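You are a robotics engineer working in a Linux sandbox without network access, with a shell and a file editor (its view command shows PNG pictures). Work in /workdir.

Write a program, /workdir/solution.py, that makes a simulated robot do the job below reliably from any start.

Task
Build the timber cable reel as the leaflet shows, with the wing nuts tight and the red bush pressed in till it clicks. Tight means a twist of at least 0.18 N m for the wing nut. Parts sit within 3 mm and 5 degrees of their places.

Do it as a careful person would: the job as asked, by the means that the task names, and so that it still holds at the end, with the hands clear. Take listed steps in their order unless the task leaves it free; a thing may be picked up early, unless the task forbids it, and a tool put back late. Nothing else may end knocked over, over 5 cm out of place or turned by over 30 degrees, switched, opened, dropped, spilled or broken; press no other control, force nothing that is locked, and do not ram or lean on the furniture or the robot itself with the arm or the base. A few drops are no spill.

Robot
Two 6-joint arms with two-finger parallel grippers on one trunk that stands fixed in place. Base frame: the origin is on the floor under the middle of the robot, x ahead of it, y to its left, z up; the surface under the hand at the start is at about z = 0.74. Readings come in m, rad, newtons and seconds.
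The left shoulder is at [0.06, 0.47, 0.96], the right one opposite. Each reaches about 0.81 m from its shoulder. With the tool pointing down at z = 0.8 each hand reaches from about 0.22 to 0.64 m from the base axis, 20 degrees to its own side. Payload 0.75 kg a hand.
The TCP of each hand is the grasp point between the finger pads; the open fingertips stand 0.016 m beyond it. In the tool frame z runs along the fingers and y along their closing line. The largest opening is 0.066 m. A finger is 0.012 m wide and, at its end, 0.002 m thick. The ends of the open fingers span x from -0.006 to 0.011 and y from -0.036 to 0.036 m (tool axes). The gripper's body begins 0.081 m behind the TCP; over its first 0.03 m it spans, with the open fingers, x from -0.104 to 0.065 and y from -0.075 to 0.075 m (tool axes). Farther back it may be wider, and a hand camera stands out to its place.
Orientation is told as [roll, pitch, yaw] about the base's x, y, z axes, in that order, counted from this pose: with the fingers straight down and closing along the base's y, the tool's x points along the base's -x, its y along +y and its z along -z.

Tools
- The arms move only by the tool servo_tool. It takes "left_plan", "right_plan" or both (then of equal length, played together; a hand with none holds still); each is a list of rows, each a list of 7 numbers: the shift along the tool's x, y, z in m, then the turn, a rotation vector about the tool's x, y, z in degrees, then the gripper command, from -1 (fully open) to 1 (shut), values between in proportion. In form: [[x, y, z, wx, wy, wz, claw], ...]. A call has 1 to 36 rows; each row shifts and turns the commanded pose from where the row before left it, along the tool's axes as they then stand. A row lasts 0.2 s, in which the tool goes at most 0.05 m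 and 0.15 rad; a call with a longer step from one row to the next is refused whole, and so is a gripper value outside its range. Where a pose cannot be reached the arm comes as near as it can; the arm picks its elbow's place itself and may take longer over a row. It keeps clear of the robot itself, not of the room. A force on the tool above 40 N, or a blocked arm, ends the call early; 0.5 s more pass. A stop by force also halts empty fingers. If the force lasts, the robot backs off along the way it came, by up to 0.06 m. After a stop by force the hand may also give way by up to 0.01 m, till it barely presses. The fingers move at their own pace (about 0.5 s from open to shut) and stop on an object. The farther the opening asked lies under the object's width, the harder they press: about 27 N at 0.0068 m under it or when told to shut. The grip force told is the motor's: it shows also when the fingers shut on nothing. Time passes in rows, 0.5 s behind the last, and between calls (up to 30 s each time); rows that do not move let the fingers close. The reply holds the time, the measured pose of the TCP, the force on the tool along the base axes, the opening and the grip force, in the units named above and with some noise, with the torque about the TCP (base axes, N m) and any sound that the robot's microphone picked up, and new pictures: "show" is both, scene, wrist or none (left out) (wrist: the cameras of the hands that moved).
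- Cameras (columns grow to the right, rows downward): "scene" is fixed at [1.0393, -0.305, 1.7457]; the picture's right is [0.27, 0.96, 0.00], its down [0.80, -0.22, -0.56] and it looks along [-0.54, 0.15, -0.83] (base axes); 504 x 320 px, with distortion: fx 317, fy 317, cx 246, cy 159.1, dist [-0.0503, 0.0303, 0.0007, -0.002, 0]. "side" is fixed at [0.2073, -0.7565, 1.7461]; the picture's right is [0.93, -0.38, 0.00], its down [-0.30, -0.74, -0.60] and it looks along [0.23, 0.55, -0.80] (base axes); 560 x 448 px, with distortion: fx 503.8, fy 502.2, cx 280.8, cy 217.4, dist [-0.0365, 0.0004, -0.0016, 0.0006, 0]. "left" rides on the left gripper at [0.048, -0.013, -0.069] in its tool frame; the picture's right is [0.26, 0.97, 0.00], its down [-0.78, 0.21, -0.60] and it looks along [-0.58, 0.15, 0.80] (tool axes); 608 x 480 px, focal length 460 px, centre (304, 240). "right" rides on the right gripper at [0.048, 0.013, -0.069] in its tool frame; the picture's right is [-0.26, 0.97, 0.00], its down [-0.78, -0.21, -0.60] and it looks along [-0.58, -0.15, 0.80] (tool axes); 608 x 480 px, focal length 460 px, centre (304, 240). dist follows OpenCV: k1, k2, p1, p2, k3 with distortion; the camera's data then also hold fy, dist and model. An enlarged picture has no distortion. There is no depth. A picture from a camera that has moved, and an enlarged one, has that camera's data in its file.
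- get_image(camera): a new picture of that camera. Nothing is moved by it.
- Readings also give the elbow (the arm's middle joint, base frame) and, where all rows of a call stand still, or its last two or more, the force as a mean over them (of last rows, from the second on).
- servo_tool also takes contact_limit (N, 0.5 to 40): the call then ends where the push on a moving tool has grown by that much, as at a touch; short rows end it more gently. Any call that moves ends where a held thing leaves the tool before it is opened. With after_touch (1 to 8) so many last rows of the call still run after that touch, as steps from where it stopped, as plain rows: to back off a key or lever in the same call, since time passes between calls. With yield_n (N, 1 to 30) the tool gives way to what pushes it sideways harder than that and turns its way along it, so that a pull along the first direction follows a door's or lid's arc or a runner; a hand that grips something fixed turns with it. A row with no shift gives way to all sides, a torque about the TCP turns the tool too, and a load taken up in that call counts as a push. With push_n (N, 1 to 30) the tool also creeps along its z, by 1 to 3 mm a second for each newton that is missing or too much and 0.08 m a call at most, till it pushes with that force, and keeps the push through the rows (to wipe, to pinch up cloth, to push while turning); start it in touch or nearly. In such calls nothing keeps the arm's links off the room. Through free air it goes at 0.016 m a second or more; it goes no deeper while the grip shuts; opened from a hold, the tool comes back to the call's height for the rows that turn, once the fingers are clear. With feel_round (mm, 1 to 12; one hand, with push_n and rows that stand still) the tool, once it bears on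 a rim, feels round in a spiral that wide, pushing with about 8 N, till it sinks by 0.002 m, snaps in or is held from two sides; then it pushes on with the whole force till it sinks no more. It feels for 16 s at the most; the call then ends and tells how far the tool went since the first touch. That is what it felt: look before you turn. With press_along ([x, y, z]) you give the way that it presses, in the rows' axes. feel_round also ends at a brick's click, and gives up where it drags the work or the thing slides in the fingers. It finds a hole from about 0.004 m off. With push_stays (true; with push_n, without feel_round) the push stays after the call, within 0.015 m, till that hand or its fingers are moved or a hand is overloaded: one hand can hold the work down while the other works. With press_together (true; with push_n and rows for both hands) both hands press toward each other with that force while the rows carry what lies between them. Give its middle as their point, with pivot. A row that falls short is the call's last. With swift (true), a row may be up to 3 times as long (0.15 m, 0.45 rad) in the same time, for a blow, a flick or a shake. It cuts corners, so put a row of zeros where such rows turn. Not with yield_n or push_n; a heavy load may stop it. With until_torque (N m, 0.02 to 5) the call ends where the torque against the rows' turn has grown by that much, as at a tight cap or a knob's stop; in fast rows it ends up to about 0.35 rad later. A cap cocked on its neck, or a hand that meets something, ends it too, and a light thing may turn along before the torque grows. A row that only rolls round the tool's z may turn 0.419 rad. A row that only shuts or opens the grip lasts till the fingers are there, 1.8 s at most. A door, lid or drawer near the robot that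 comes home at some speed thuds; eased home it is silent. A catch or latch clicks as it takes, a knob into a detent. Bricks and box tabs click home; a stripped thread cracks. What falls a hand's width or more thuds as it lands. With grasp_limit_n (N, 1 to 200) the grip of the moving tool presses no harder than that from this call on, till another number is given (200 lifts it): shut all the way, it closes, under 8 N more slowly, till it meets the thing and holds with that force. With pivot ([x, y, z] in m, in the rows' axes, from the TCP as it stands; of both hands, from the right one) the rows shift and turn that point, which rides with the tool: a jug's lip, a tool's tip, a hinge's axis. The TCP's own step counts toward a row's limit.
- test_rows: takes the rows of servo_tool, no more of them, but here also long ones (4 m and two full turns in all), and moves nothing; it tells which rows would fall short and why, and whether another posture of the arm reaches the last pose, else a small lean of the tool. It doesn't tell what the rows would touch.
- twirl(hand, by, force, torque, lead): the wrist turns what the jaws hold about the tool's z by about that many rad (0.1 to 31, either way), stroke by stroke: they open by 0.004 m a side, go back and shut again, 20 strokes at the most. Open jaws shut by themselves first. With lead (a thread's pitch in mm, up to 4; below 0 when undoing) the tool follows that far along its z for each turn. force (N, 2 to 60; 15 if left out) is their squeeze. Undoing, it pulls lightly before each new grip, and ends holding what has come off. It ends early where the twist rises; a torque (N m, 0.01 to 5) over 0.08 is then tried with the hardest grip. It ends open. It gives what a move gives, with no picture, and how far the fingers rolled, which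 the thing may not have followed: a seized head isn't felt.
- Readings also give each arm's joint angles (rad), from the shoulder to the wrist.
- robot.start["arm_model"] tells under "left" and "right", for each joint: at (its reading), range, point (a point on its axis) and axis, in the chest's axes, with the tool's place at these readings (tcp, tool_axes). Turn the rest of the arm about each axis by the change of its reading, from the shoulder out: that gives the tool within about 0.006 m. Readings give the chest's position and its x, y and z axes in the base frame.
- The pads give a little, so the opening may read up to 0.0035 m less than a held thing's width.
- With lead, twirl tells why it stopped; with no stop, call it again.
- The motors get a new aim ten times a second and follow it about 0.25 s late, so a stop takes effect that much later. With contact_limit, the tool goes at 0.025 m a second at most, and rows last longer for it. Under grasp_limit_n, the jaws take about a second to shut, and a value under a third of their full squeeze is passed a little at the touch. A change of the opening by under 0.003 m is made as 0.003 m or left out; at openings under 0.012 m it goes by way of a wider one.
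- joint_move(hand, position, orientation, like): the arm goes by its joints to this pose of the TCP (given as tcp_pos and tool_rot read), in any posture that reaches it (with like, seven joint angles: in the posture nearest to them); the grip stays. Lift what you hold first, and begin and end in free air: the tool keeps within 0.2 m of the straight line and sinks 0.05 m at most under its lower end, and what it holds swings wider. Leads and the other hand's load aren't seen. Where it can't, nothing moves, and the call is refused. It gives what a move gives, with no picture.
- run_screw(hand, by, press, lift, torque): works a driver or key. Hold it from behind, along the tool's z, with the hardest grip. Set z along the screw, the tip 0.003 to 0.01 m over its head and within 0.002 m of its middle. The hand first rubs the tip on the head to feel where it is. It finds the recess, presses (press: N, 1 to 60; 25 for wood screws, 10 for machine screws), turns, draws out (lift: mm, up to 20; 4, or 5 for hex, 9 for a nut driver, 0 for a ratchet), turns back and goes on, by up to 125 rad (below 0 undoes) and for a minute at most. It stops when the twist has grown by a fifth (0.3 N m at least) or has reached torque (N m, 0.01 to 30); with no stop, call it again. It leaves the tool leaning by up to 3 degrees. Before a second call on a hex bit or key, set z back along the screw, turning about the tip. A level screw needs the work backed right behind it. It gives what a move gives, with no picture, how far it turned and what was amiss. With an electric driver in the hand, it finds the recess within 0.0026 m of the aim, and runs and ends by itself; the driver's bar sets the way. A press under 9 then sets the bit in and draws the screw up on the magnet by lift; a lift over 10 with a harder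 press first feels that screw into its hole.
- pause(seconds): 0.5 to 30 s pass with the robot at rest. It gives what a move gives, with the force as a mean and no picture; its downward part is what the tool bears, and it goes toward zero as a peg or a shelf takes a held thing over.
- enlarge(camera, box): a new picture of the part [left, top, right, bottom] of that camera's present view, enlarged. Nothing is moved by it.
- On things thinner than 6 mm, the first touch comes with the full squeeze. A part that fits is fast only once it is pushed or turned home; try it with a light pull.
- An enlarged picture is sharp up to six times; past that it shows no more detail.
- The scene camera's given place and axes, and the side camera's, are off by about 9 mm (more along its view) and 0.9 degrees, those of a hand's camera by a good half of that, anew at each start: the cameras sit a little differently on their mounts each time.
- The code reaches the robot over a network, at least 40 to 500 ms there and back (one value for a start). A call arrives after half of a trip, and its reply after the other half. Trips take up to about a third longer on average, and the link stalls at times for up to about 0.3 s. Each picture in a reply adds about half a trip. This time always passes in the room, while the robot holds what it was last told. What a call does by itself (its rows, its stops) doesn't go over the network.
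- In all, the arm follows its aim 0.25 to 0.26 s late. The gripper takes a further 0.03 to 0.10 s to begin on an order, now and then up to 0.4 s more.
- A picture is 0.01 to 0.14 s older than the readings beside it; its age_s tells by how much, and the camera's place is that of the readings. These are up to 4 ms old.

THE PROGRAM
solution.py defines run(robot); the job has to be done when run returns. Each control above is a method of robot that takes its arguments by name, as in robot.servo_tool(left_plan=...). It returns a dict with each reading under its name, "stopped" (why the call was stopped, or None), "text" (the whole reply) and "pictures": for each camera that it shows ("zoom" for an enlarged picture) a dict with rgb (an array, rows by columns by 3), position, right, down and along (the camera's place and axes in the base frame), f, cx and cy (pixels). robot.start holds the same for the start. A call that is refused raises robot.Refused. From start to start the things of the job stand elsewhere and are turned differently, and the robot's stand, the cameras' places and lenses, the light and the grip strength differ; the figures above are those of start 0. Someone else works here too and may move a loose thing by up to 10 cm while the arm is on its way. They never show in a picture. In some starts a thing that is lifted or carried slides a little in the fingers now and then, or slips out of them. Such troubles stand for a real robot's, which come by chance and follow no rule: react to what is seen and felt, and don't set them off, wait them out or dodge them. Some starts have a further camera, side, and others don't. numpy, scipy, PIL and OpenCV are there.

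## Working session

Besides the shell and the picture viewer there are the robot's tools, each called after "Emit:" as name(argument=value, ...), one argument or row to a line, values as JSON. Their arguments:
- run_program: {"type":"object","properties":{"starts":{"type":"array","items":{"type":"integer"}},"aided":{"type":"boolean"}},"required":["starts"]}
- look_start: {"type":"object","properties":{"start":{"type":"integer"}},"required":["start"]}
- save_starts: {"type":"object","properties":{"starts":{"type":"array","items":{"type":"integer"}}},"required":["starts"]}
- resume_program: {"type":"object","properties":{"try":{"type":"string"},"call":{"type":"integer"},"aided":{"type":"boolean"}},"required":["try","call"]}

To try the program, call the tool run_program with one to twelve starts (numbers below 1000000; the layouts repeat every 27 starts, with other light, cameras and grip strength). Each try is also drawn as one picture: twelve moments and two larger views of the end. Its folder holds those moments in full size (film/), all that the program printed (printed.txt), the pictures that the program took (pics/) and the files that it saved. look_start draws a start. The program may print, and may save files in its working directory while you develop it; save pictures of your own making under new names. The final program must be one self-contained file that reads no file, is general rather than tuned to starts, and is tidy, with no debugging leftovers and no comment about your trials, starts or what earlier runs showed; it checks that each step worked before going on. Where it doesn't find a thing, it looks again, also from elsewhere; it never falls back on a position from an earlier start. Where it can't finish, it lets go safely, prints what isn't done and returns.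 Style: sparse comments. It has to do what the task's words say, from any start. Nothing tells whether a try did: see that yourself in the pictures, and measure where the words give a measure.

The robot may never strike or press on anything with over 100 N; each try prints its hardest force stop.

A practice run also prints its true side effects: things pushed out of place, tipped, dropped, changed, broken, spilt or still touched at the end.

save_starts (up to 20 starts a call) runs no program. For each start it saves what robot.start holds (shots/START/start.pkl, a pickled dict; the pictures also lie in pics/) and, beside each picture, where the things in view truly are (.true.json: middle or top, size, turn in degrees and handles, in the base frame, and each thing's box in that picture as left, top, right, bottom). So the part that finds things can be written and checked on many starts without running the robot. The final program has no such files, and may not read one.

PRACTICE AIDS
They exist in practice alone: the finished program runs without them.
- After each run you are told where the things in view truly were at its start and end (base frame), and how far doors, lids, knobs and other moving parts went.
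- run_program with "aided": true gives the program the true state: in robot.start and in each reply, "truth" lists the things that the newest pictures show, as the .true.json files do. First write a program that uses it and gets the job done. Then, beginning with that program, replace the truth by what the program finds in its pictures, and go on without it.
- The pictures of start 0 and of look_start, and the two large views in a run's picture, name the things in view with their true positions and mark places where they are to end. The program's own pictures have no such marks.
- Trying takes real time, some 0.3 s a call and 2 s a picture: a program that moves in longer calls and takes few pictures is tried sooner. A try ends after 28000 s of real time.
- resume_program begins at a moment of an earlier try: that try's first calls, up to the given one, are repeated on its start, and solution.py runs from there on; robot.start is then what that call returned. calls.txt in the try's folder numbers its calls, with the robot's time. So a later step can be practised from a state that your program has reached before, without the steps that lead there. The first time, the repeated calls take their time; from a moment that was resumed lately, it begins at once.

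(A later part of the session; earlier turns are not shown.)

```bash
cd /workdir && ls && wc -l src/*.py solution.py && cat mk.sh && cat src/x_dev.py src/y_exp.py && ls runs | tail -8
```

```text
__pycache__
dev
mk.sh
mont.py
pics
runs
shots
solution.py
src
start0
top.py
v
   117 src/a_math.py
   304 src/b_arm.py
   280 src/c_vision.py
   211 src/d_parts.py
   107 src/e_calib.py
   230 src/f_site.py
   299 src/g_hands.py
   227 src/h_survey.py
   253 src/i_job.py
    81 src/x_dev.py
    30 src/y_exp.py
  2139 solution.py
  4278 total
#!/bin/sh
cd /workdir; cat src/[a-w]_*.py "$@" > solution.py; python3 -m py_compile solution.py

import sys, os, pickle, gzip, time, traceback
sys.path.insert(0, '/workdir/dev')
from hook import Logged
DEV = {}
def log(*a):
    r = DEV['robot']
    print('%d %.0f' % (r.n, r.clock), *a, file=DEV['f'], flush=True)
def snap(tag, view, items, others=()):
    img = np.ascontiguousarray(view.rgb[..., ::-1]).copy()
    img = cv2.resize(img, None, fx=1.5, fy=1.5, interpolation=cv2.INTER_CUBIC)
    for k, (s, T) in enumerate(items):
        for u in view.project(put(T, view.edges(s, T, others if k == 0 else ())[0])):
            cv2.circle(img, tuple(int(x) for x in np.round(((u + .5) * 1.5 - .5) * 16)), 16, [(0, 0, 255), (0, 255, 0)][k % 2], -1, cv2.LINE_AA, 4)
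    cv2.putText(img, '%d %s' % (DEV['robot'].n, tag), (5, 22), 0, .8, (0, 255, 255), 2)
    os.makedirs('snaps', exist_ok=True)
    cv2.imwrite('snaps/%04d_%s.jpg' % (DEV['robot'].n, tag), img, [1, 85])
    DEV.setdefault('views', {})[DEV['robot'].n] = 1
    pickle.dump((DEV['robot'].n, tag, view.arm and (view.arm.side, view.arm.error, view.load), [T for _, T in items]), DEV['sf']); DEV['sf'].flush()
def _ids():
    d = {}
    for i, k in enumerate(KINDS):
        d['k%d' % i] = k; d['s%d' % i] = k.shape
        for j, r in enumerate(k.rests): d['r%d_%d' % (i, j)] = r
        for j, g in enumerate(k.grasps): d['g%d_%d' % (i, j)] = g
    for c in (Job, Arm, Part, Bench, View): d['c' + c.__name__] = c
    return d
def save(job, name):
    ids = {id(v): k for k, v in _ids().items()}; ids[id(job.robot)] = 'robot'
    class P(pickle.Pickler):
        def persistent_id(s, o): return ids.get(id(o))
    keep = [(a, a.reply, a.looked) for a in job.arms]
    for a in job.arms: a.reply = {k: ({} if k == 'pictures' else v) for k, v in a.reply.items()}; a.looked = None
    b = job.bench; job.bench = copy.copy(b)
    job.bench.plain, job.bench.white, job.bench.shown = (x.astype(np.float16) for x in (b.plain, b.white, b.shown))
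    os.makedirs('ck', exist_ok=True)
    with gzip.open(name, 'wb', 1) as f: P(f, 2).dump(job)
    job.bench = b
    for a, r, l in keep: a.reply, a.looked = r, l
def restore(name, robot):
    ids = _ids(); ids['robot'] = robot
    class U(pickle.Unpickler):
        def persistent_load(s, k): return ids[k]
    job = U(gzip.open(name)).load()
    b = job.bench; b.plain, b.white, b.shown = (x.astype(float) for x in (b.plain, b.white, b.shown))
    return job
def run(robot):
    np.set_printoptions(precision=1, suppress=True, linewidth=190)
    resumed = robot.start['clock'] > 0
    n0 = 0
    if resumed:
        import glob
        key = '%.4f_%.4f' % (robot.start['right_tcp_pos'][0] + robot.start['left_tcp_pos'][0], robot.start['right_tcp_pos'][1] + robot.start['left_tcp_pos'][1])
        files = sorted(glob.glob('/workdir/runs/*/ck/*_' + key + '.pkl'))
        name = files[-1] if files else open('/workdir/dev/resume.txt').read().strip()
        n0 = int(os.path.basename(name).split('_')[0])
    robot = Logged(robot, n0)
    DEV.update(robot=robot, f=open('dbg.txt', 'w'), sf=open('snaps.pkl', 'wb'))
    if resumed:
        job = restore(name, robot); log('resumed', name)
        for a in job.arms: a.read(robot.start)
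    else:
        job = Job(robot)
    step = job.step
    def stepped():
        r = robot.last
        if job.top is not None and 'right_tcp_pos' in r and 'left_tcp_pos' in r:
            del job.step
            save(job, 'ck/%04d_%.4f_%.4f.pkl' % (robot.n, r['right_tcp_pos'][0] + r['left_tcp_pos'][0], r['right_tcp_pos'][1] + r['left_tcp_pos'][1]))
            job.step = stepped
        log('=== step', len(job.built), 'cpu', round(time.process_time()), 'pics', robot.npic)
        return step()
    job.step = stepped
    try:
        if 'experiment' in globals(): experiment(job)
        elif hasattr(job, 'work'): job.work()
        else:
            while job.step(): pass
    except BaseException:
        log(traceback.format_exc()); print(traceback.format_exc()[-300:])
    print('built', len(job.built), 'calls', robot.n, 'pics', robot.npic, 'cpu', round(time.process_time()), 'clock', robot.clock)
def rep(tag, r):
    print(tag, 'z %.1f' % (r['right_tcp_pos'][2] * 1e3), 'q6 %.3f' % r['right_joint angles'][6], 'w %.1f' % (r['right_width'] * 1e3), 'F', r['right_contact_force'], 'Tz', r['right_wrist_torque'][2], r['stopped'],
          [(t['centre'][2], t['tilt'], t['yaw']) for t in r.get('truth', []) if t['name'] == 'wing nut' and t['centre'][2] > .85] if r['pictures'] else '')
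def experiment(job):
    arm = job.right; robot = job.robot
    part = min(job.placed(NUT), key=lambda p: norm(p.middle - arm.base) - 5 * p.middle[2])
    seat = job.next_seat(NUT)
    goals = [(0, job.reel @ seat)]
    cost, grasp, goal = job.best_move(arm, part, NUT.grasps[-2:], goals)
    job.pick(arm, part, grasp)
    top = moved(seat, Z * (ROD_TOP - seat[2, 3]))
    best = min(((abs(q[5] + 2.7), a) for a in np.arange(0, 360, 3) * DEG for q in [arm.solve(job.reel @ top @ flat(0, 0, 0, a) @ inv(arm.held))] if q is not None))
    top = top @ flat(0, 0, 0, best[1])
    job.go(arm, moved(job.reel @ top @ inv(arm.held), Z * 0.025), rest=1, show='wrist')
    goal = job.aim(top); foot = at(arm.held); print('foot', foot * 1e3)
    entry = moved(goal, -Z * 1 * MM)
    above = arm.poise(entry, foot, 6 * MM)
    arm.follow(arm.line(arm.tool, moved(above, Z * 5 * MM), 0.012) + [arm.solve(above, -0.06)])
    arm.settle(entry, foot)
    level = put(goal, foot)[2]
    print('dip', (arm.dip(foot, level - 4 * MM, 4 * MM) - level) * 1e3)
    rep('dipped', arm.send([np.zeros(6)], show='wrist'))
    for k in range(4):
        r = arm.send([np.r_[0, 0, 0, 0, 0, 19.5]] * 4, until_torque=0.15, show='wrist'); rep('turn', r)
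    print(r['text'][:900])
    arm.opening = 0.044
    rep('open', arm.send([np.zeros(6)] * 2, show='wrist'))
    rep('back', arm.send([np.r_[0, 0, 0, 0, 0, -22.5]] * 8, show='wrist'))
    r = robot.twirl(hand='right', by=12, force=20, torque=0.25, lead=1.25); arm.read(r); rep('twirl', r); print(r['text'][:900])
    rep('after', arm.send([np.zeros(6)], show='wrist'))
012_start25
013_start0
013_start20
013_start22
013_start25
014_start0
014_start22
014_start25
```

```bash
cd /workdir && cat src/a_math.py src/b_arm.py
```

```text
"""Builds the timber cable reel: tube, eight staves, upper flange, washers, wing nuts, red bush."""
import copy
import itertools

import cv2
import numpy as np
from scipy.optimize import least_squares
from scipy.spatial import ConvexHull

cv2.setNumThreads(1)
MM = 0.001
DEG = np.pi / 180
BENCH = 0.74
X, Y, Z = np.eye(3)


class Trouble(Exception):
    """A step did not work out."""


# ---------------------------------------------------------------- poses

def unit(v):
    return v / (np.linalg.norm(v, axis=-1, keepdims=True) + 1e-12)


def norm(v):
    return float(np.linalg.norm(v))


def wrap(a, period=2 * np.pi):
    return (a + period / 2) % period - period / 2


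def heading(a):
    return np.array([np.cos(a), np.sin(a), 0.0])


def bearing(v):
    return float(np.arctan2(v[1], v[0]))


def rot(v):
    return cv2.Rodrigues(np.asarray(v, float))[0]


def rotvec(R):
    v = 0.5 * np.array([R[2, 1] - R[1, 2], R[0, 2] - R[2, 0], R[1, 0] - R[0, 1]])
    s, c = norm(v), (R[0, 0] + R[1, 1] + R[2, 2] - 1) / 2
    if s < 1e-6:
        return v if c > 0 else cv2.Rodrigues(np.ascontiguousarray(R[:3, :3]))[0].ravel()
    return v * np.arctan2(s, c) / s


def swing(a, b):
    """The least rotation that takes direction a to direction b."""
    v = np.cross(a, b)
    return rot(unit(v) * np.arctan2(norm(v), a @ b))


def pose(p=(0, 0, 0), R=None):
    T = np.eye(4)
    T[:3, 3] = p
    if R is not None:
        T[:3, :3] = R
    return T


def flat(x, y, z, yaw=0.0):
    return pose((x, y, z), rot(Z * yaw))


def inv(T):
    return pose(-T[:3, :3].T @ T[:3, 3], T[:3, :3].T)


def put(T, P):
    return np.asarray(P, float) @ T[:3, :3].T + T[:3, 3]


def at(T):
    return T[:3, 3].copy()


def yaw_of(T):
    return bearing(T[:3, 0])


def lean_of(T):
    return float(np.arccos(np.clip(T[2, 2], -1, 1)))


def moved(T, v):
    return pose(v) @ T


def nudge(T, d):
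    """T shifted by d[:3] and turned about its own origin by d[3:], both along the outer axes."""
    return pose(T[:3, 3] + d[:3], rot(d[3:]) @ T[:3, :3])


def gap(A, B):
    """The nudge that takes B to A."""
    return np.r_[A[:3, 3] - B[:3, 3], rotvec(A[:3, :3] @ B[:3, :3].T)]


def levelled(T):
    return pose(at(T), swing(T[:3, 2], Z) @ T[:3, :3])


def skew(v):
    return np.array([[0, -v[2], v[1]], [v[2], 0, -v[0]], [-v[1], v[0], 0]])


def downward(yaw, pitch=0.0):
    """Tool axes with the camera looking toward yaw, the fingers leaning that way by pitch."""
    return rot(Z * yaw) @ rot(-Y * pitch) @ np.diag([-1.0, 1.0, -1.0])


# ---------------------------------------------------------------- arms

WRIST_TO_TOOL = np.array([[0.0, 0, 1], [0, 1, 0], [-1, 0, 0]])
OPENING, TIP, PAD = 66 * MM, 15.7 * MM, 4 * MM
# Half the band in which friction holds each joint against its command, in rad; the shoulder's grows with its load.
STICTION = np.array([2.6, 2.0, 4.8, 4.0, 4.5, 4.2]) * 1e-3
SHOULDER = np.eye(6)[1]
# How far off a joint ends once it has been moved.
SCATTER = np.array([1.2, 2.6, 1.8, 2.0, 2.0, 2.0]) * 1e-3


class Arm:
    """One arm: its kinematics, the error of its readings and its moves. Poses are true poses."""

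    def __init__(self, robot, side):
        self.robot, self.side, self.reply = robot, side, robot.start
        model = robot.start['arm_model'][side]
        joints = [0, 1, 3, 4, 5, 6]
        points = np.array(model['point'] + [model['tcp']])
        self.mirror = 1 if side == 'right' else -1
        self.signs = np.array([self.mirror, 1, 1, self.mirror, 1, self.mirror])
        self.base = points[1] + robot.start['chest position']
        self.links = [norm(points[b] - points[a]) for a, b in ((1, 3), (3, 5), (5, 7))]
        upper = points[3] - points[1]
        self.rest = np.arctan2(upper[2], upper[:2] @ unit(points[5, :2] - points[1, :2])) + model['at'][1]
        self.limits = np.array(model['range'])[joints]
        self.error = np.zeros(16)
        self.load = 0.0
        self.slack = np.zeros(6)
        self.opening = OPENING
        self.doubt = 61
        self.looked = None
        self.parked = False
        self.part = self.grasp = self.held = None
        self.read(robot.start)
        self.lens = inv(self.chain(self.q)[0]) @ camera_pose(robot.start['pictures'][side])

    def chain(self, q):
        """Tool pose, joint axes and points on them, for the arm without errors."""
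        turn = rot(Z * q[0])
        lift = self.rest - q[1]
        elbow = self.base + turn @ np.array([np.cos(lift), 0, np.sin(lift)]) * self.links[0]
        fore = turn @ rot(Y * (q[1] + q[2] - np.pi / 2))
        wrist = elbow + fore[:, 0] * self.links[1]
        hand = fore @ rot(X * q[3]) @ rot(Y * q[4])
        T = pose(wrist + hand[:, 0] * self.links[2], hand @ rot(X * q[5]) @ WRIST_TO_TOOL)
        axes = np.array([Z, turn[:, 1], turn[:, 1], fore[:, 0], hand[:, 1], hand[:, 0]])
        return T, axes, np.array([self.base, self.base, elbow, wrist, wrist, wrist])

    def place_wrist(self, azimuth, out, up, pointing):
        """The first five joints for a wrist place and a finger direction, or None."""
        a, b, _ = self.links
        span = np.hypot(out, up)
        if not 0.12 < span < a + b - 1e-4:
            return None
        lift = np.arctan2(up, out) + np.arccos((a * a + span * span - b * b) / (2 * a * span))
        pitch = np.arctan2(up - a * np.sin(lift), out - a * np.cos(lift))
        d = (rot(Z * azimuth) @ rot(-Y * pitch)).T @ pointing
        shoulder = self.rest - lift
        return np.array([azimuth, shoulder, np.pi / 2 - shoulder - pitch,
                         np.arctan2(d[1], -d[2]), np.arccos(np.clip(d[0], -1, 1)), 0.0])

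    def unchain(self, T):
        w = at(T) - T[:3, 2] * self.links[2] - self.base
        q = self.place_wrist(bearing(w), np.hypot(w[0], w[1]), w[2], T[:3, 2])
        if q is not None:
            x = self.chain(q)[0][:3, :3].T @ T[:3, 0]
            q[5] = np.arctan2(x[1], x[0])
        return q

    def torques(self, q, load):
        """Gravity's torque on each joint, from rough link masses."""
        T, axes, points = self.chain(q)
        places = np.array([(points[1] + points[2]) / 2, (points[2] + points[3]) / 2, put(T, (0, 0, -0.115)), at(T)])
        weights = np.array([7.8, 6.9, 8.8, load]) * (np.arange(6)[:, None] <= [1, 2, 4, 4])
        arms = weights @ places - weights.sum(1)[:, None] * points
        return axes[:, 1] * arms[:, 0] - axes[:, 0] * arms[:, 1]

    def bend(self, q, load=None):
        """True joint angles less the read ones."""
        give = np.r_[0, self.error[12:16], 0]
        return self.error[:6] + give * (self.torques(q, self.load if load is None else load) - [0, 6, 3.5, 0, 0, 0])

    def true(self, q, load=None):
        return self.chain(q + self.bend(q, load))[0]

    def mount(self):
        return self.lens @ pose(self.error[6:9], rot(self.error[9:12]))

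    def solve(self, T, spare=0.0):
        """Joint readings at which the tool truly is at T, or None."""
        aim = self.unchain(T)
        if aim is None:
            return None
        q = aim - self.bend(aim - self.bend(aim))
        room = np.minimum(q - self.limits[:, 0], self.limits[:, 1] - q)
        straight = np.pi / 2 - self.rest
        if room.min() < 0.08 + spare or q[2] < straight + 0.2 + spare or q[4] < 0.2 + spare or abs(q[3]) > 2.0:
            return None
        return q

    def read(self, reply):
        self.reply = reply
        angles = np.array(reply[self.side + '_joint angles'])[[0, 1, 3, 4, 5, 6]] * self.signs
        roll, pitch, yaw = reply[self.side + '_tool_rot']
        T = pose(reply[self.side + '_tcp_pos'], rot(Z * yaw) @ rot(Y * pitch) @ rot(X * roll) @ downward(0))
        q = self.unchain(T)
        self.q = q if q is not None and np.abs(q - angles).max() < 0.02 else angles

    @property
    def tool(self):
        return self.true(self.q)

    @property
    def width(self):
        return self.reply[self.side + '_width']

    def send(self, rows, **options):
        claw = float(np.clip(1 - 2 * self.opening / OPENING, -1, 1))
        rows = [[float(v) for v in row] + [claw] for row in rows]
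        self.parked = False
        self.read(self.robot.servo_tool(**{self.side + '_plan': rows}, **options))
        return self.reply

    def follow(self, path, rest=0, show=None, bearing_on=False, **options):
        """Runs through joint readings, leading each joint by its friction. False if it ended early."""
        path = list(path)
        band = STICTION + SHOULDER * 0.0017 * abs(self.torques(path[-1], self.load)[1])
        while path:
            last, slack, rows = self.q, np.clip(self.slack, -band, band), []
            T = self.chain(last + self.slack)[0]
            while path and len(rows) < 30:
                q = path.pop(0)
                slack = np.where(np.abs(q - last) > 4e-4, np.sign(q - last) * band, slack)
                U = self.chain(q + slack)[0]
                d = gap(inv(T) @ U, np.eye(4))
                count = int(max(norm(d[:3]) / 0.049, norm(d[3:]) / 0.148)) + 1
                rows += [np.r_[rot(-d[3:] * k / count) @ d[:3], d[3:] / DEG] / count for k in range(count)]
                T, last = U, q
            rows += [np.zeros(6)] * (0 if path else rest)
            reply = self.send(rows, **options, **({'show': show} if show and not path else {}))
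            if reply['stopped'] or 'out of reach' in reply['text']:
                self.slack = np.zeros(6)
                return False
            self.slack = last + slack - self.q
            if not bearing_on:
                self.slack = np.clip(self.slack, -band, band)
        return True

    def arc(self, start, goal):
        """Joint readings from start to goal, with the wrist going round the shoulder."""
        ends = []
        for q in (start, goal):
            T, _, points = self.chain(q)
            w = points[3] - self.base
            ends.append(np.r_[q[0], w @ heading(q[0]), w[2], rot(-Z * q[0]) @ T[:3, 2], q[5] + q[3] * np.cos(q[4])])
        d = ends[1] - ends[0]
        shift = norm(at(self.chain(goal)[0]) - at(self.chain(start)[0]))
        path = []
        for t in eased(max(shift / 0.038, abs(d[0]) / 0.085, np.hypot(norm(d[3:6]), d[6] - d[0]) / 0.125))[:-1]:
            s = ends[0] + t * d
            pointing = unit(s[3:6])
            up = s[2] + self.links[2] * (s[5] - pointing[2])
            q = self.place_wrist(s[0], min(s[1], np.sqrt(0.603 ** 2 - up ** 2)), up, rot(Z * s[0]) @ pointing)
            q[5] = s[6] - q[3] * np.cos(q[4])
            path.append(np.clip(q, self.limits[:, 0] + 0.06, self.limits[:, 1] - 0.06))
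        return path + [goal]

    def line(self, start, goal, step=0.025):
        """Joint readings along the straight way between two poses."""
        d = gap(goal, start)
        path = [self.solve(nudge(start, d * t), -0.06) for t in eased(max(norm(d[:3]) / step, norm(d[3:]) / 0.11))]
        if any(q is None for q in path) or np.abs(np.diff(path + path[-1:], axis=0)).max() > 1.0:
            raise Trouble('the %s hand cannot go straight there' % self.side)
        return path

    def glide(self, goal, step=0.025, **options):
        return self.follow(self.line(self.tool, goal, step), **options)

    def raised(self, T, height):
        """T lifted to that height, and drawn in as far as the arm's reach asks."""
        inward = -heading(bearing(at(T) - self.base))
        for pull in np.arange(0, 0.2, 0.01):
            U = moved(T, Z * max(height - T[2, 3], 0) + inward * pull)
            if self.solve(U, -0.02) is not None:
                return U
        raise Trouble('the %s hand cannot rise there' % self.side)

    def rise(self, T, height):
        """Joint readings from T up to that height."""
        steps = eased((height - T[2, 3]) / 0.035) if height > T[2, 3] + 0.003 else []
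        return [self.solve(self.raised(T, T[2, 3] + t * (height - T[2, 3])), -0.06) for t in steps]

    def across(self, start, goal):
        """Like arc, but by way of an upright hand where the wrist would pass through straight."""
        path = self.arc(start, goal)
        if min(q[4] for q in path) < min(start[4], goal[4], 0.3) - 0.03:
            middle = self.chain(path[len(path) // 2])[0]
            upright = self.raised(pose(at(middle), swing(middle[:3, 2], -Z) @ middle[:3, :3]), 0)
            via = self.solve(upright, -0.06)
            path = self.arc(start, via) + self.arc(via, goal)
        return path

    def viewpoint(self, target, R, distance, row=120):
        """The pose with axes R that has the target in that picture row, so far from the camera."""
        return pose(target - R @ put(self.mount(), unit(np.array([0, (row - 240) / 460, 1])) * distance), R)

    def jacobian(self, q, point):
        _, axes, places = self.chain(q + self.bend(q))
        return np.vstack([np.cross(axes, put(self.true(q), point) - places).T, axes.T])

    def dipped(self, point, z):
        """The joints as they are, but with the shoulder turned till that point of the tool is at z."""
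        q = self.q
        for _ in range(2):
            q = q + SHOULDER * (z - put(self.true(q), point)[2]) / self.jacobian(q, point)[2, 1]
        return q

    def settle(self, goal, point=(PAD, 0, 0.01), within=0.7 * MM, upright=None, tries=6):
        """Moves as few joints as will do, till that point of the tool is at its goal.

        Without upright, the point is only lined up, so that the shoulder alone will lower it to the goal."""
        weights = 1 / np.array([within, within, upright or 1, 0.02, 0.02, 0.025])
        for attempt in range(tries + 1):
            q = self.q if upright else self.dipped(point, put(goal, point)[2])
            miss = weights * gap(goal @ pose(point), self.true(q) @ pose(point))
            if norm(miss) < 1 + 0.1 * attempt or attempt == tries:
                log('  settle', attempt, miss / weights * 1e3, round((self.tool[2, 3] - goal[2, 3]) * 1e3, 1))
                return
            J = self.jacobian(q, point)
            J = (J if upright else J - np.outer(J[:, 1], J[2] / J[2, 1])) * weights[:, None]
            choices = []
            for moving in itertools.product((0, 1), repeat=6):
                step = np.linalg.solve((J * moving).T @ (J * moving) + 300 * np.eye(6), (J * moving).T @ miss)
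                choices.append((norm(miss - J @ step) ** 2 + norm(J * moving * SCATTER) ** 2, step))
            step = min(choices[1:], key=lambda choice: choice[0])[1]
            if not upright and put(self.true(self.q + step), point)[2] < put(goal, point)[2] + 1.5 * MM:
                step -= SHOULDER * 0.006
            self.follow([self.q + step])

    def poise(self, goal, point, height):
        """The pose from which the shoulder alone lowers that point of the tool by height to its goal."""
        q = self.solve(goal, -0.06)
        if q is None:
            raise Trouble('the %s hand does not reach there' % self.side)
        return self.true(q + SHOULDER * height / self.jacobian(q, point)[2, 1])

    def dip(self, point, z, beyond, step=4 * MM):
        """Lowers that point to z by the shoulder alone, and gives its height once it is there or borne."""
        start = self.q
        for extra in np.arange(0, beyond + 1e-6, step):
            aim = self.dipped(point, z - extra)
            self.follow([start + SHOULDER * (aim - start)], bearing_on=True)
            height = put(self.tool, point)[2]
            if height < z + 1.5 * MM:
                break
        log('  dip', extra * 1e3, round((height - z) * 1e3, 1))
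        return height

    def press(self, goal, beyond, step=0.008):
        """Goes to the goal and bears down; gives how far above the goal the tool stays."""
        path = self.line(self.tool, goal, step)
        lever = self.jacobian(path[-1], np.zeros(3))[2]
        push = np.array([0, lever[1], 0.6 * lever[2], 0, 0, 0])
        self.follow(path + [path[-1] - push * beyond / (push @ lever)], bearing_on=True)
        return self.tool[2, 3] - goal[2, 3]

    def touch_down(self, goal):
        """Goes down to the goal and on, till something bears the tool."""
        self.glide(moved(goal, Z * 2 * MM), 0.008)
        start = self.q
        for beyond in np.arange(3, 20, 4) * MM:
            aim = self.dipped(np.zeros(3), goal[2, 3] - beyond)
            self.follow([start + SHOULDER * (aim - start)], bearing_on=True)
            if self.tool[2, 3] - goal[2, 3] + beyond > 3.5 * MM:
                break
        log('  touch', beyond * 1e3, gap(self.tool, goal) * 1e3)
        return self.tool[2, 3] - goal[2, 3]

    def grip(self, opening):
        """Sets the fingers, with any push taken off the arm."""
        self.opening = opening
        self.follow([self.q], rest=2)

    def look(self):
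        """A picture taken at rest."""
        if self.side not in self.reply['pictures'] or self.looked is self.reply:
            self.send([np.zeros(6)], show='wrist')
        self.looked = self.reply
        return View(self.reply['pictures'][self.side], self)


def eased(rows):
    """Shares of a way that takes that many rows at full pace, with a gentle start and end."""
    n = int(rows + 1.7) if rows > 0.3 else 1
    pace = np.minimum(np.minimum(np.arange(n) + 1, n - np.arange(n) - 0.3) / 2, 1)
    return np.cumsum(pace) / pace.sum()


def camera_pose(picture):
    u, _, v = np.linalg.svd(np.stack([picture['right'], picture['down'], picture['along']], 1))
    return pose(picture['position'], u @ v)
```

```bash
cd /workdir && cat src/g_hands.py
```

```text
# ---------------------------------------------------------------- handling

BACK = pose((0, 0, -45 * MM))
TURNS = np.arange(0, 360, 15) * DEG
UPPER_SEAT = flat(0, 0, DECK - PLY)
DECK_SHAPE = upper_flange().shape
for rod in RODS:
    rod_end(DECK_SHAPE, rod, PLY + 4 * MM, ROD_TOP - DECK + PLY)


class Lost(Trouble):
    """A part is not where it was thought to be."""

    def __init__(self, part, place):
        super().__init__('the %s was lost from sight' % part.kind.name)
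        self.part, self.place = part, place


class Moved(Trouble):
    """The reel is not where it was thought to be."""

    def __init__(self):
        super().__init__('the reel was lost from sight')


class Workplace:
    """What stands on the bench, and the moves of the hands among it."""

    def __init__(self, robot):
        self.robot = robot
        self.right, self.left = self.arms = [Arm(robot, 'right'), Arm(robot, 'left')]
        self.bench, self.top, self.reel = Bench(), None, None
        self.ground = np.where(CELLS[..., 0] < 0.62, 0.16, 0.36).astype(np.float32)
        self.loose, self.built, self.views = [], [], []

    @property
    def decked(self):
        return any(kind is UPPER for kind, _ in self.built)

    def things(self, without=None):
        loose = [(part.kind.shape, part.T) for part in self.loose if part is not without and part is not self.right.part]
        return loose + [(kind.shape, self.reel @ seat) for kind, seat in self.built]

    def heights(self, without=None):
        reel = [] if self.reel is None else [(LOWER, self.reel)]
        return np.maximum(self.ground, paint(reel + self.things(without)))

    def access(self, arm, room, T, opening):
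        """What it costs the arm to work at T; infinite where it cannot."""
        q = arm.solve(T)
        if q is None:
            return np.inf
        cost = (np.arccos(np.clip(-T[2, 2], -1, 1)) ** 2 + 3 * max(0.55 - q[4], 0) + max(abs(q[3]) - 1.2, 0)
                + 0.02 * q[5] ** 2 + 2 * max(abs(q[5]) - 2.5, 0) + 3 * max(2.05 - arm.rest - q[2], 0))
        cost += room.cost(T, opening)
        if cost < np.inf and any(arm.solve(U) is None for U in (T @ BACK, moved(T, Z * 0.035), moved(T, -Z * 0.01))):
            return np.inf
        return cost if cost < np.inf and room.cost(T @ BACK, opening) < np.inf else np.inf

    def go(self, arm, goal, beside=False, **options):
        """Takes the hand, and what it holds, over everything to the goal."""
        if not beside:
            self.park(self.left if arm is self.right else self.right)
        room, start, end = Room(self.heights(arm.part)), arm.tool, arm.solve(goal, -0.06)
        cargo = np.zeros((1, 3)) if arm.part is None else put(arm.held, arm.part.kind.skin)

        def clearance(q, margin):
            T = arm.true(q)
            return room.over(np.vstack(hand_at(T, max(arm.width, arm.opening)) + (put(T, cargo),)), margin)

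        lowest = min(start[2, 3], goal[2, 3])
        for height in [] if end is None else lowest + np.arange(0, 0.33, 0.025):
            try:
                up, down = arm.rise(start, height), arm.rise(goal, height)
                middle = arm.across(up[-1] if up else arm.q, down[-1] if down else end)
            except Trouble:
                break
            if all(clearance(q, 20) > 16 * MM for q in [up[-1] if up else arm.q] + middle):
                slanted = [q for T, path in ((start, up), (goal, down)) for q in path
                           if norm((at(arm.true(q)) - at(T))[:2]) > 5 * MM]
                if all(clearance(q, 2) > 0 for q in slanted):
                    if not arm.follow(up + middle + down[-2::-1] + [end] * bool(down), **options):
                        self.check_hold(arm)
                        raise Trouble('the %s arm was stopped on its way' % arm.side)
                    return
        raise Trouble('the %s hand finds no free way' % arm.side)

    def park(self, arm):
        if not arm.parked:
            self.go(arm, pose((0.26, -0.5 * arm.mirror, 1.03), downward(0.3 * arm.mirror)), beside=True)
            arm.parked = True

    def view_of(self, arm, target, distance, turn=0.0, lean=-0.3, **options):
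        """A picture of the target from about that far above it, or None if the arm cannot get one."""
        room, choices = Room(self.heights(arm.part) + 0.03), []
        for yaw, pitch in itertools.product((0, 0.5, -0.5, 1.1, -1.1), np.arange(-0.4, 0.9, 0.2)):
            T = arm.viewpoint(target, downward(bearing(target - arm.base) + turn + yaw, pitch), distance, 150)
            if arm.solve(T, 0.03) is not None and room.cost(T, OPENING) == 0:
                choices.append((abs(yaw) * 0.4 + abs(pitch - lean), T))
        if not choices:
            return None
        arm.opening = OPENING if arm.part is None else 0
        self.go(arm, min(choices, key=lambda choice: choice[0])[1], rest=1, show='wrist', **options)
        return arm.look()

    def see(self, view, part, reach=10 * MM):
        """The part's pose as this picture has it, or None."""
        kind, others = part.kind, self.things(part)
        guess = best_pose([view], kind.shape, part.variants(), square(reach, max(1.2 * MM, reach / 10)), 3, others)[1]
        guess = best_pose([view], kind.shape, [guess], square(reach / 8, reach / 24), 2, others)[1]
        tilt = 0.008 if part.rest is kind.rests[0] else 0.1
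        spread = [5 * MM, 5 * MM, 5 * MM, tilt, tilt, 0.01 if kind.is_round and tilt < 0.01 else 0.15]
        towards = unit(view.eye - part.middle)
        fits = [Fit([view], kind.shape, moved(guess, towards * d * MM), spread, (9, 5, 3, 2), others, pivot=kind.middle)
                for d in (0, -5, 5)]
        fit = max(fits, key=lambda fit: fit.share)
        log('  see', kind.name, round(fit.share, 2), fit.seen, gap(fit.T, part.T) * 1e3)
        snap('see', view, [(kind.shape, fit.T)], others)
        if fit.share > 0.5 and fit.seen > 25:
            return ranged(fit.T, part.T, kind.grasps[0].contact, view.eye, np.array([1, 1, 1.2 * MM]))

    def see_reel(self, view, held=(), reach=6 * MM):
        """The reel's pose as this picture has it, or None."""
        shape, seat = (DECK_SHAPE, UPPER_SEAT) if self.decked else (LOWER, np.eye(4))
        others = [thing for thing in self.things(view.arm.part) if thing[0] is not UPPER.shape or not self.decked]
        others += list(held)
        guess = best_pose([view], shape, [self.reel @ seat], square(reach, max(1.5 * MM, reach / 12)), 3, others)[1]
        fits = [Fit([view], shape, T, [4 * MM, 4 * MM, 3 * MM, 0.006, 0.006, 0.03], (8, 5, 3, 2), others, pivot=Z * PLY)
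                for T in (guess, self.reel @ seat)]
        fit = max(fits, key=lambda fit: fit.share)
        log('  reel', round(fit.share, 2), fit.seen, gap(fit.T, self.reel @ seat) * 1e3)
        snap('reel', view, [(shape, fit.T)] + list(held), others)
        return fit.T @ inv(seat) if fit.share > 0.68 and fit.seen > 15 else None

    def see_held(self, arm, view):
        """Finds how the part lies in the fingers."""
        self.check_hold(arm)
        kind, contact, axes = arm.part.kind, arm.grasp.contact, view.tool[:3, :3]
        known = view.tool @ arm.held
        shifts, starts = square(12 * MM, 1.5 * MM) @ axes[:, [0, 2, 1]].T, []
        for a in np.arange(-24, 25, 4) * DEG:
            turned = known @ pose(contact) @ pose(R=rot(arm.held[1, :3] * a)) @ pose(-contact)
            starts.append(best_pose([view], kind.close_up, [turned], shifts, 4))
        starts = [known] + [T for _, T in sorted(starts, key=lambda start: -start[0])[:4]]
        spread = np.array([2 * MM, 0.8 * MM, 2 * MM, 0.012, 0.04, 0.015])
        spread[3::2] += 0.1 * np.abs(arm.held[::2, 2]) * (kind is NUT)
        fits = [Fit([view], kind.close_up, T, spread, (12, 7, 4, 2.5), axes=axes, pivot=contact, blunt=2) for T in starts]
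        fit = max(fits, key=lambda fit: fit.share + 0.1 * (fit is fits[0]))
        found, turned = fit.T, norm(np.cross(fit.T[:3, 2], known[:3, 2]))
        if turned < 0.075:
            spread[4] = 0.012
            found = Fit([view], kind.close_up, found, spread, (5, 3), axes=axes, prior=known, pivot=contact, blunt=6).T
        log('  held', [round(f.share, 2) for f in fits], fit.seen, gap(inv(view.tool) @ found @ pose(contact), arm.held @ pose(contact)) * 1e3)
        snap('held', view, [(kind.close_up, found)], ())
        if fit.share > (0.4 if turned < 0.075 else 0.58) and fit.seen > 15:
            arm.held = inv(view.tool) @ ranged(found, known, contact, view.eye, np.array([1.5, 1, 2.5]) * MM, axes)
        return kind.shape, view.tool @ arm.held

    def check_hold(self, arm):
        if arm.part is not None and not -5 * MM < arm.width - arm.grasp.width < 2 * MM:
            part, place = arm.part, at(arm.tool)
            log('  width', arm.width)
            if arm.width > 2 * MM:
                raise Trouble('the %s sits badly in the fingers' % part.kind.name)
            arm.part, arm.load = None, 0.0
            raise Lost(part, place)

    def hold_on(self, part, seen, grasp):
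        """The tool's pose for that grasp, and whether the fingertips then stand on the part's support."""
        support = (part.T @ inv(part.rest.T))[2, 3]
        resting = part.seated(seen, support)
        rolled = rotvec(seen[:3, :3] @ resting[:3, :3].T)
        goal = nudge(seen @ pose(grasp.contact), np.r_[0, 0, 0, -0.4 * rolled]) @ pose(-grasp.contact) @ grasp.T
        tips = put(goal, np.vstack(fingers(FINGER, grasp.opening)))
        lowest = tips[tips[:, 2].argmin()]
        floor = BENCH + self.heights(part)[cell_of(lowest)] + put(seen, part.kind.middle)[2] - part.middle[2]
        return moved(goal, Z * max(floor - lowest[2], 0)), lowest[2] < floor + 1.5 * MM

    def pick(self, arm, part, grasp):
        kind = part.kind
        log('pick', arm.side, kind.name, at(part.T) * 1e3, 'tilt', round(grasp.tilt / DEG), 'q', arm.solve(part.T @ grasp.T))
        arm.opening = grasp.opening
        self.go(arm, part.T @ grasp.T @ BACK, rest=1, show='wrist')
        seen = self.see(arm.look(), part)
        seen = self.see(arm.look(), part, 25 * MM) if seen is None else seen
        if seen is None:
            raise Lost(part, part.middle)
        goal, flush = self.hold_on(part, seen, grasp)
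        arm.glide(goal @ pose((0, 0, -10 * MM)), 0.018)
        arm.settle(goal @ pose((0, 0, -10 * MM)), within=1.3 * MM, upright=3 * MM, tries=3)
        if flush:
            arm.touch_down(goal)
        else:
            arm.glide(goal, 0.01)
            arm.settle(goal, within=1.3 * MM, upright=min(1.2 * MM + kind.radius / 40, 2.5 * MM), tries=4)
        miss = gap(arm.tool, goal)
        if norm(miss[:3]) > 5 * MM:
            part.failed.append(grasp)
            raise Trouble('the fingers do not get round the %s' % kind.name)
        arm.opening = 0
        arm.send([np.zeros(6)] * 2)
        contact = put(inv(arm.tool) @ seen, grasp.contact) * (1, 0, 1)
        R = (inv(arm.tool) @ seen)[:3, :3]
        R = R if kind is NUT else swing(R @ grasp.T[:3, 1], Y) @ R
        arm.part, arm.grasp, arm.held = part, grasp, pose(contact - R @ grasp.contact, R)
        log('  grip', round(arm.width * 1e3, 1), arm.reply[arm.side + '_grasp_force'], miss * 1e3)
        if abs(arm.width - grasp.width + 1.5 * MM) > 3.2 * MM:
            arm.part = None
            part.failed.append(grasp)
            raise Trouble('the fingers missed the %s' % kind.name)
        lifted = moved(arm.tool, Z * 0.03)
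        arm.load = kind.weight
        arm.glide(lifted, 0.012)
        self.check_hold(arm)

    def let_go(self, arm, room=6 * MM):
        """Opens the fingers and draws them back; gives the pose that the part had."""
        T, start = arm.tool @ arm.held, arm.tool
        arm.grip(min(arm.grasp.width + 2 * room, OPENING))
        arm.part, arm.load = None, 0.0
        arm.glide(arm.raised(start @ BACK, 0), 0.015)
        return T

    def set_down(self, arm, goal, rest):
        part = arm.part
        log('set', arm.side, at(goal) * 1e3, 'q', arm.solve(goal @ inv(arm.held)))
        self.go(arm, moved(goal @ inv(arm.held), Z * 0.03), rest=1, show='wrist')
        self.see_held(arm, arm.look())
        tool = goal @ inv(arm.held)
        if Room(self.heights(part)).cost(moved(tool, Z * 2 * MM), arm.width) == np.inf:
            raise Trouble('the %s has turned in the fingers' % part.kind.name)
        arm.glide(moved(tool, Z * 7 * MM), 0.015)
        arm.settle(moved(tool, Z * 7 * MM), within=3 * MM, upright=3 * MM, tries=2)
        arm.touch_down(tool)
        self.check_hold(arm)
        part.rest, part.failed = rest, []
        part.T = part.seated(self.let_go(arm), (goal @ inv(rest.T))[2, 3])

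    def spots(self, part, arms, taken=None, count=7):
        """Free places for the part within reach of those arms, with their costs."""
        heights, radius = self.heights(part), part.rest.extent if part.kind is not TUBE else 0.013
        free = depth_in(self.top & (heights == 0) & (True if taken is None else ~taken))
        cost = 25 * np.maximum(radius + 0.035 - free, 0) + 6 * np.maximum(0.1 - depth_in(heights < 0.06), 0)
        cost[free < radius + 0.008] = np.inf
        levels = np.zeros(GRID)
        if self.decked and part.kind in (WASHER, NUT):
            deck = (np.abs(distance_to(at(self.reel)) - 0.099) < CELL) & (grown(heights, 0.028) < DECK + 3 * MM)
            cost[deck], levels[deck] = 0, DECK
        for arm in arms:
            span = distance_to(arm.base)
            cost += (12 if arm is self.right else 5) * np.maximum(span - 0.5, 0) + 5 * np.maximum(0.4 - span, 0)
        found = []
        while len(found) < count and cost.min() < 4:
            best = np.unravel_index(cost.argmin(), cost.shape)
            found.append((float(cost[best]), np.r_[CELLS[best], BENCH + levels[best]]))
            cost[distance_to(CELLS[best]) < 0.03] = np.inf
        return found

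    def takes(self, arm, room, part, grasps):
        costs = [(self.access(arm, room, part.T @ grasp.T, grasp.opening) + grasp.cost + 2 * part.failed.count(grasp), grasp)
                 for grasp in grasps]
        return sorted((pair for pair in costs if pair[0] < np.inf), key=lambda pair: pair[0])

    def best_move(self, arm, part, grasps, goals, leaning=1.65, opening=None):
        """The cost, grasp and goal of the easiest way to take the part to one of the (cost, pose) goals."""
        room, choices = Room(self.heights(part)), []
        for cost, grasp in self.takes(arm, room, part, grasps):
            for more, goal in goals:
                tilt = np.arccos(np.clip(-goal[2, :3] @ grasp.T[:3, 2], -1, 1))
                choices += [(cost + more + tilt ** 2, cost + more, grasp, goal)] * bool(tilt < leaning)
        best = np.inf, None, None
        for least, cost, grasp, goal in sorted(choices, key=lambda choice: choice[0])[:6000]:
            if least > best[0] - 0.25:
                break
            cost += self.access(arm, room, goal @ grasp.T, opening or grasp.opening)
            if cost < best[0]:
                best = cost, grasp, goal
        return best

    def shift(self, part, taken=None, onward=True):
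        """Moves the part to a free place; with onward, to one where the right hand can take it upright."""
        upright, plans = part.kind.rests[0], []
        for arm in self.arms:
            if norm((part.middle - arm.base)[:2]) < 0.78:
                spots = self.spots(part, {arm, self.right} if onward else {arm}, taken)
                for rest in {upright, part.rest}:
                    goals = [(cost, flat(*spot, yaw) @ rest.T) for cost, spot in spots for yaw in TURNS]
                    cost, grasp, goal = self.best_move(arm, part, part.kind.grasps, goals)
                    cost += (rest is not upright) * (2.0 + 2 * part.hops) + 0.6 * (arm is self.left)
                    plans.append((cost, arm, grasp, goal, rest))
        cost, arm, grasp, goal, rest = min(plans, key=lambda plan: plan[0], default=[np.inf] * 5)
        log('shift', part.kind.name, [(plan[1].side, round(plan[0], 2)) for plan in plans])
        if cost == np.inf:
            raise Trouble('no hand can move the %s' % part.kind.name)
        self.pick(arm, part, grasp)
        self.set_down(arm, goal, rest)
        part.hops += 1
```

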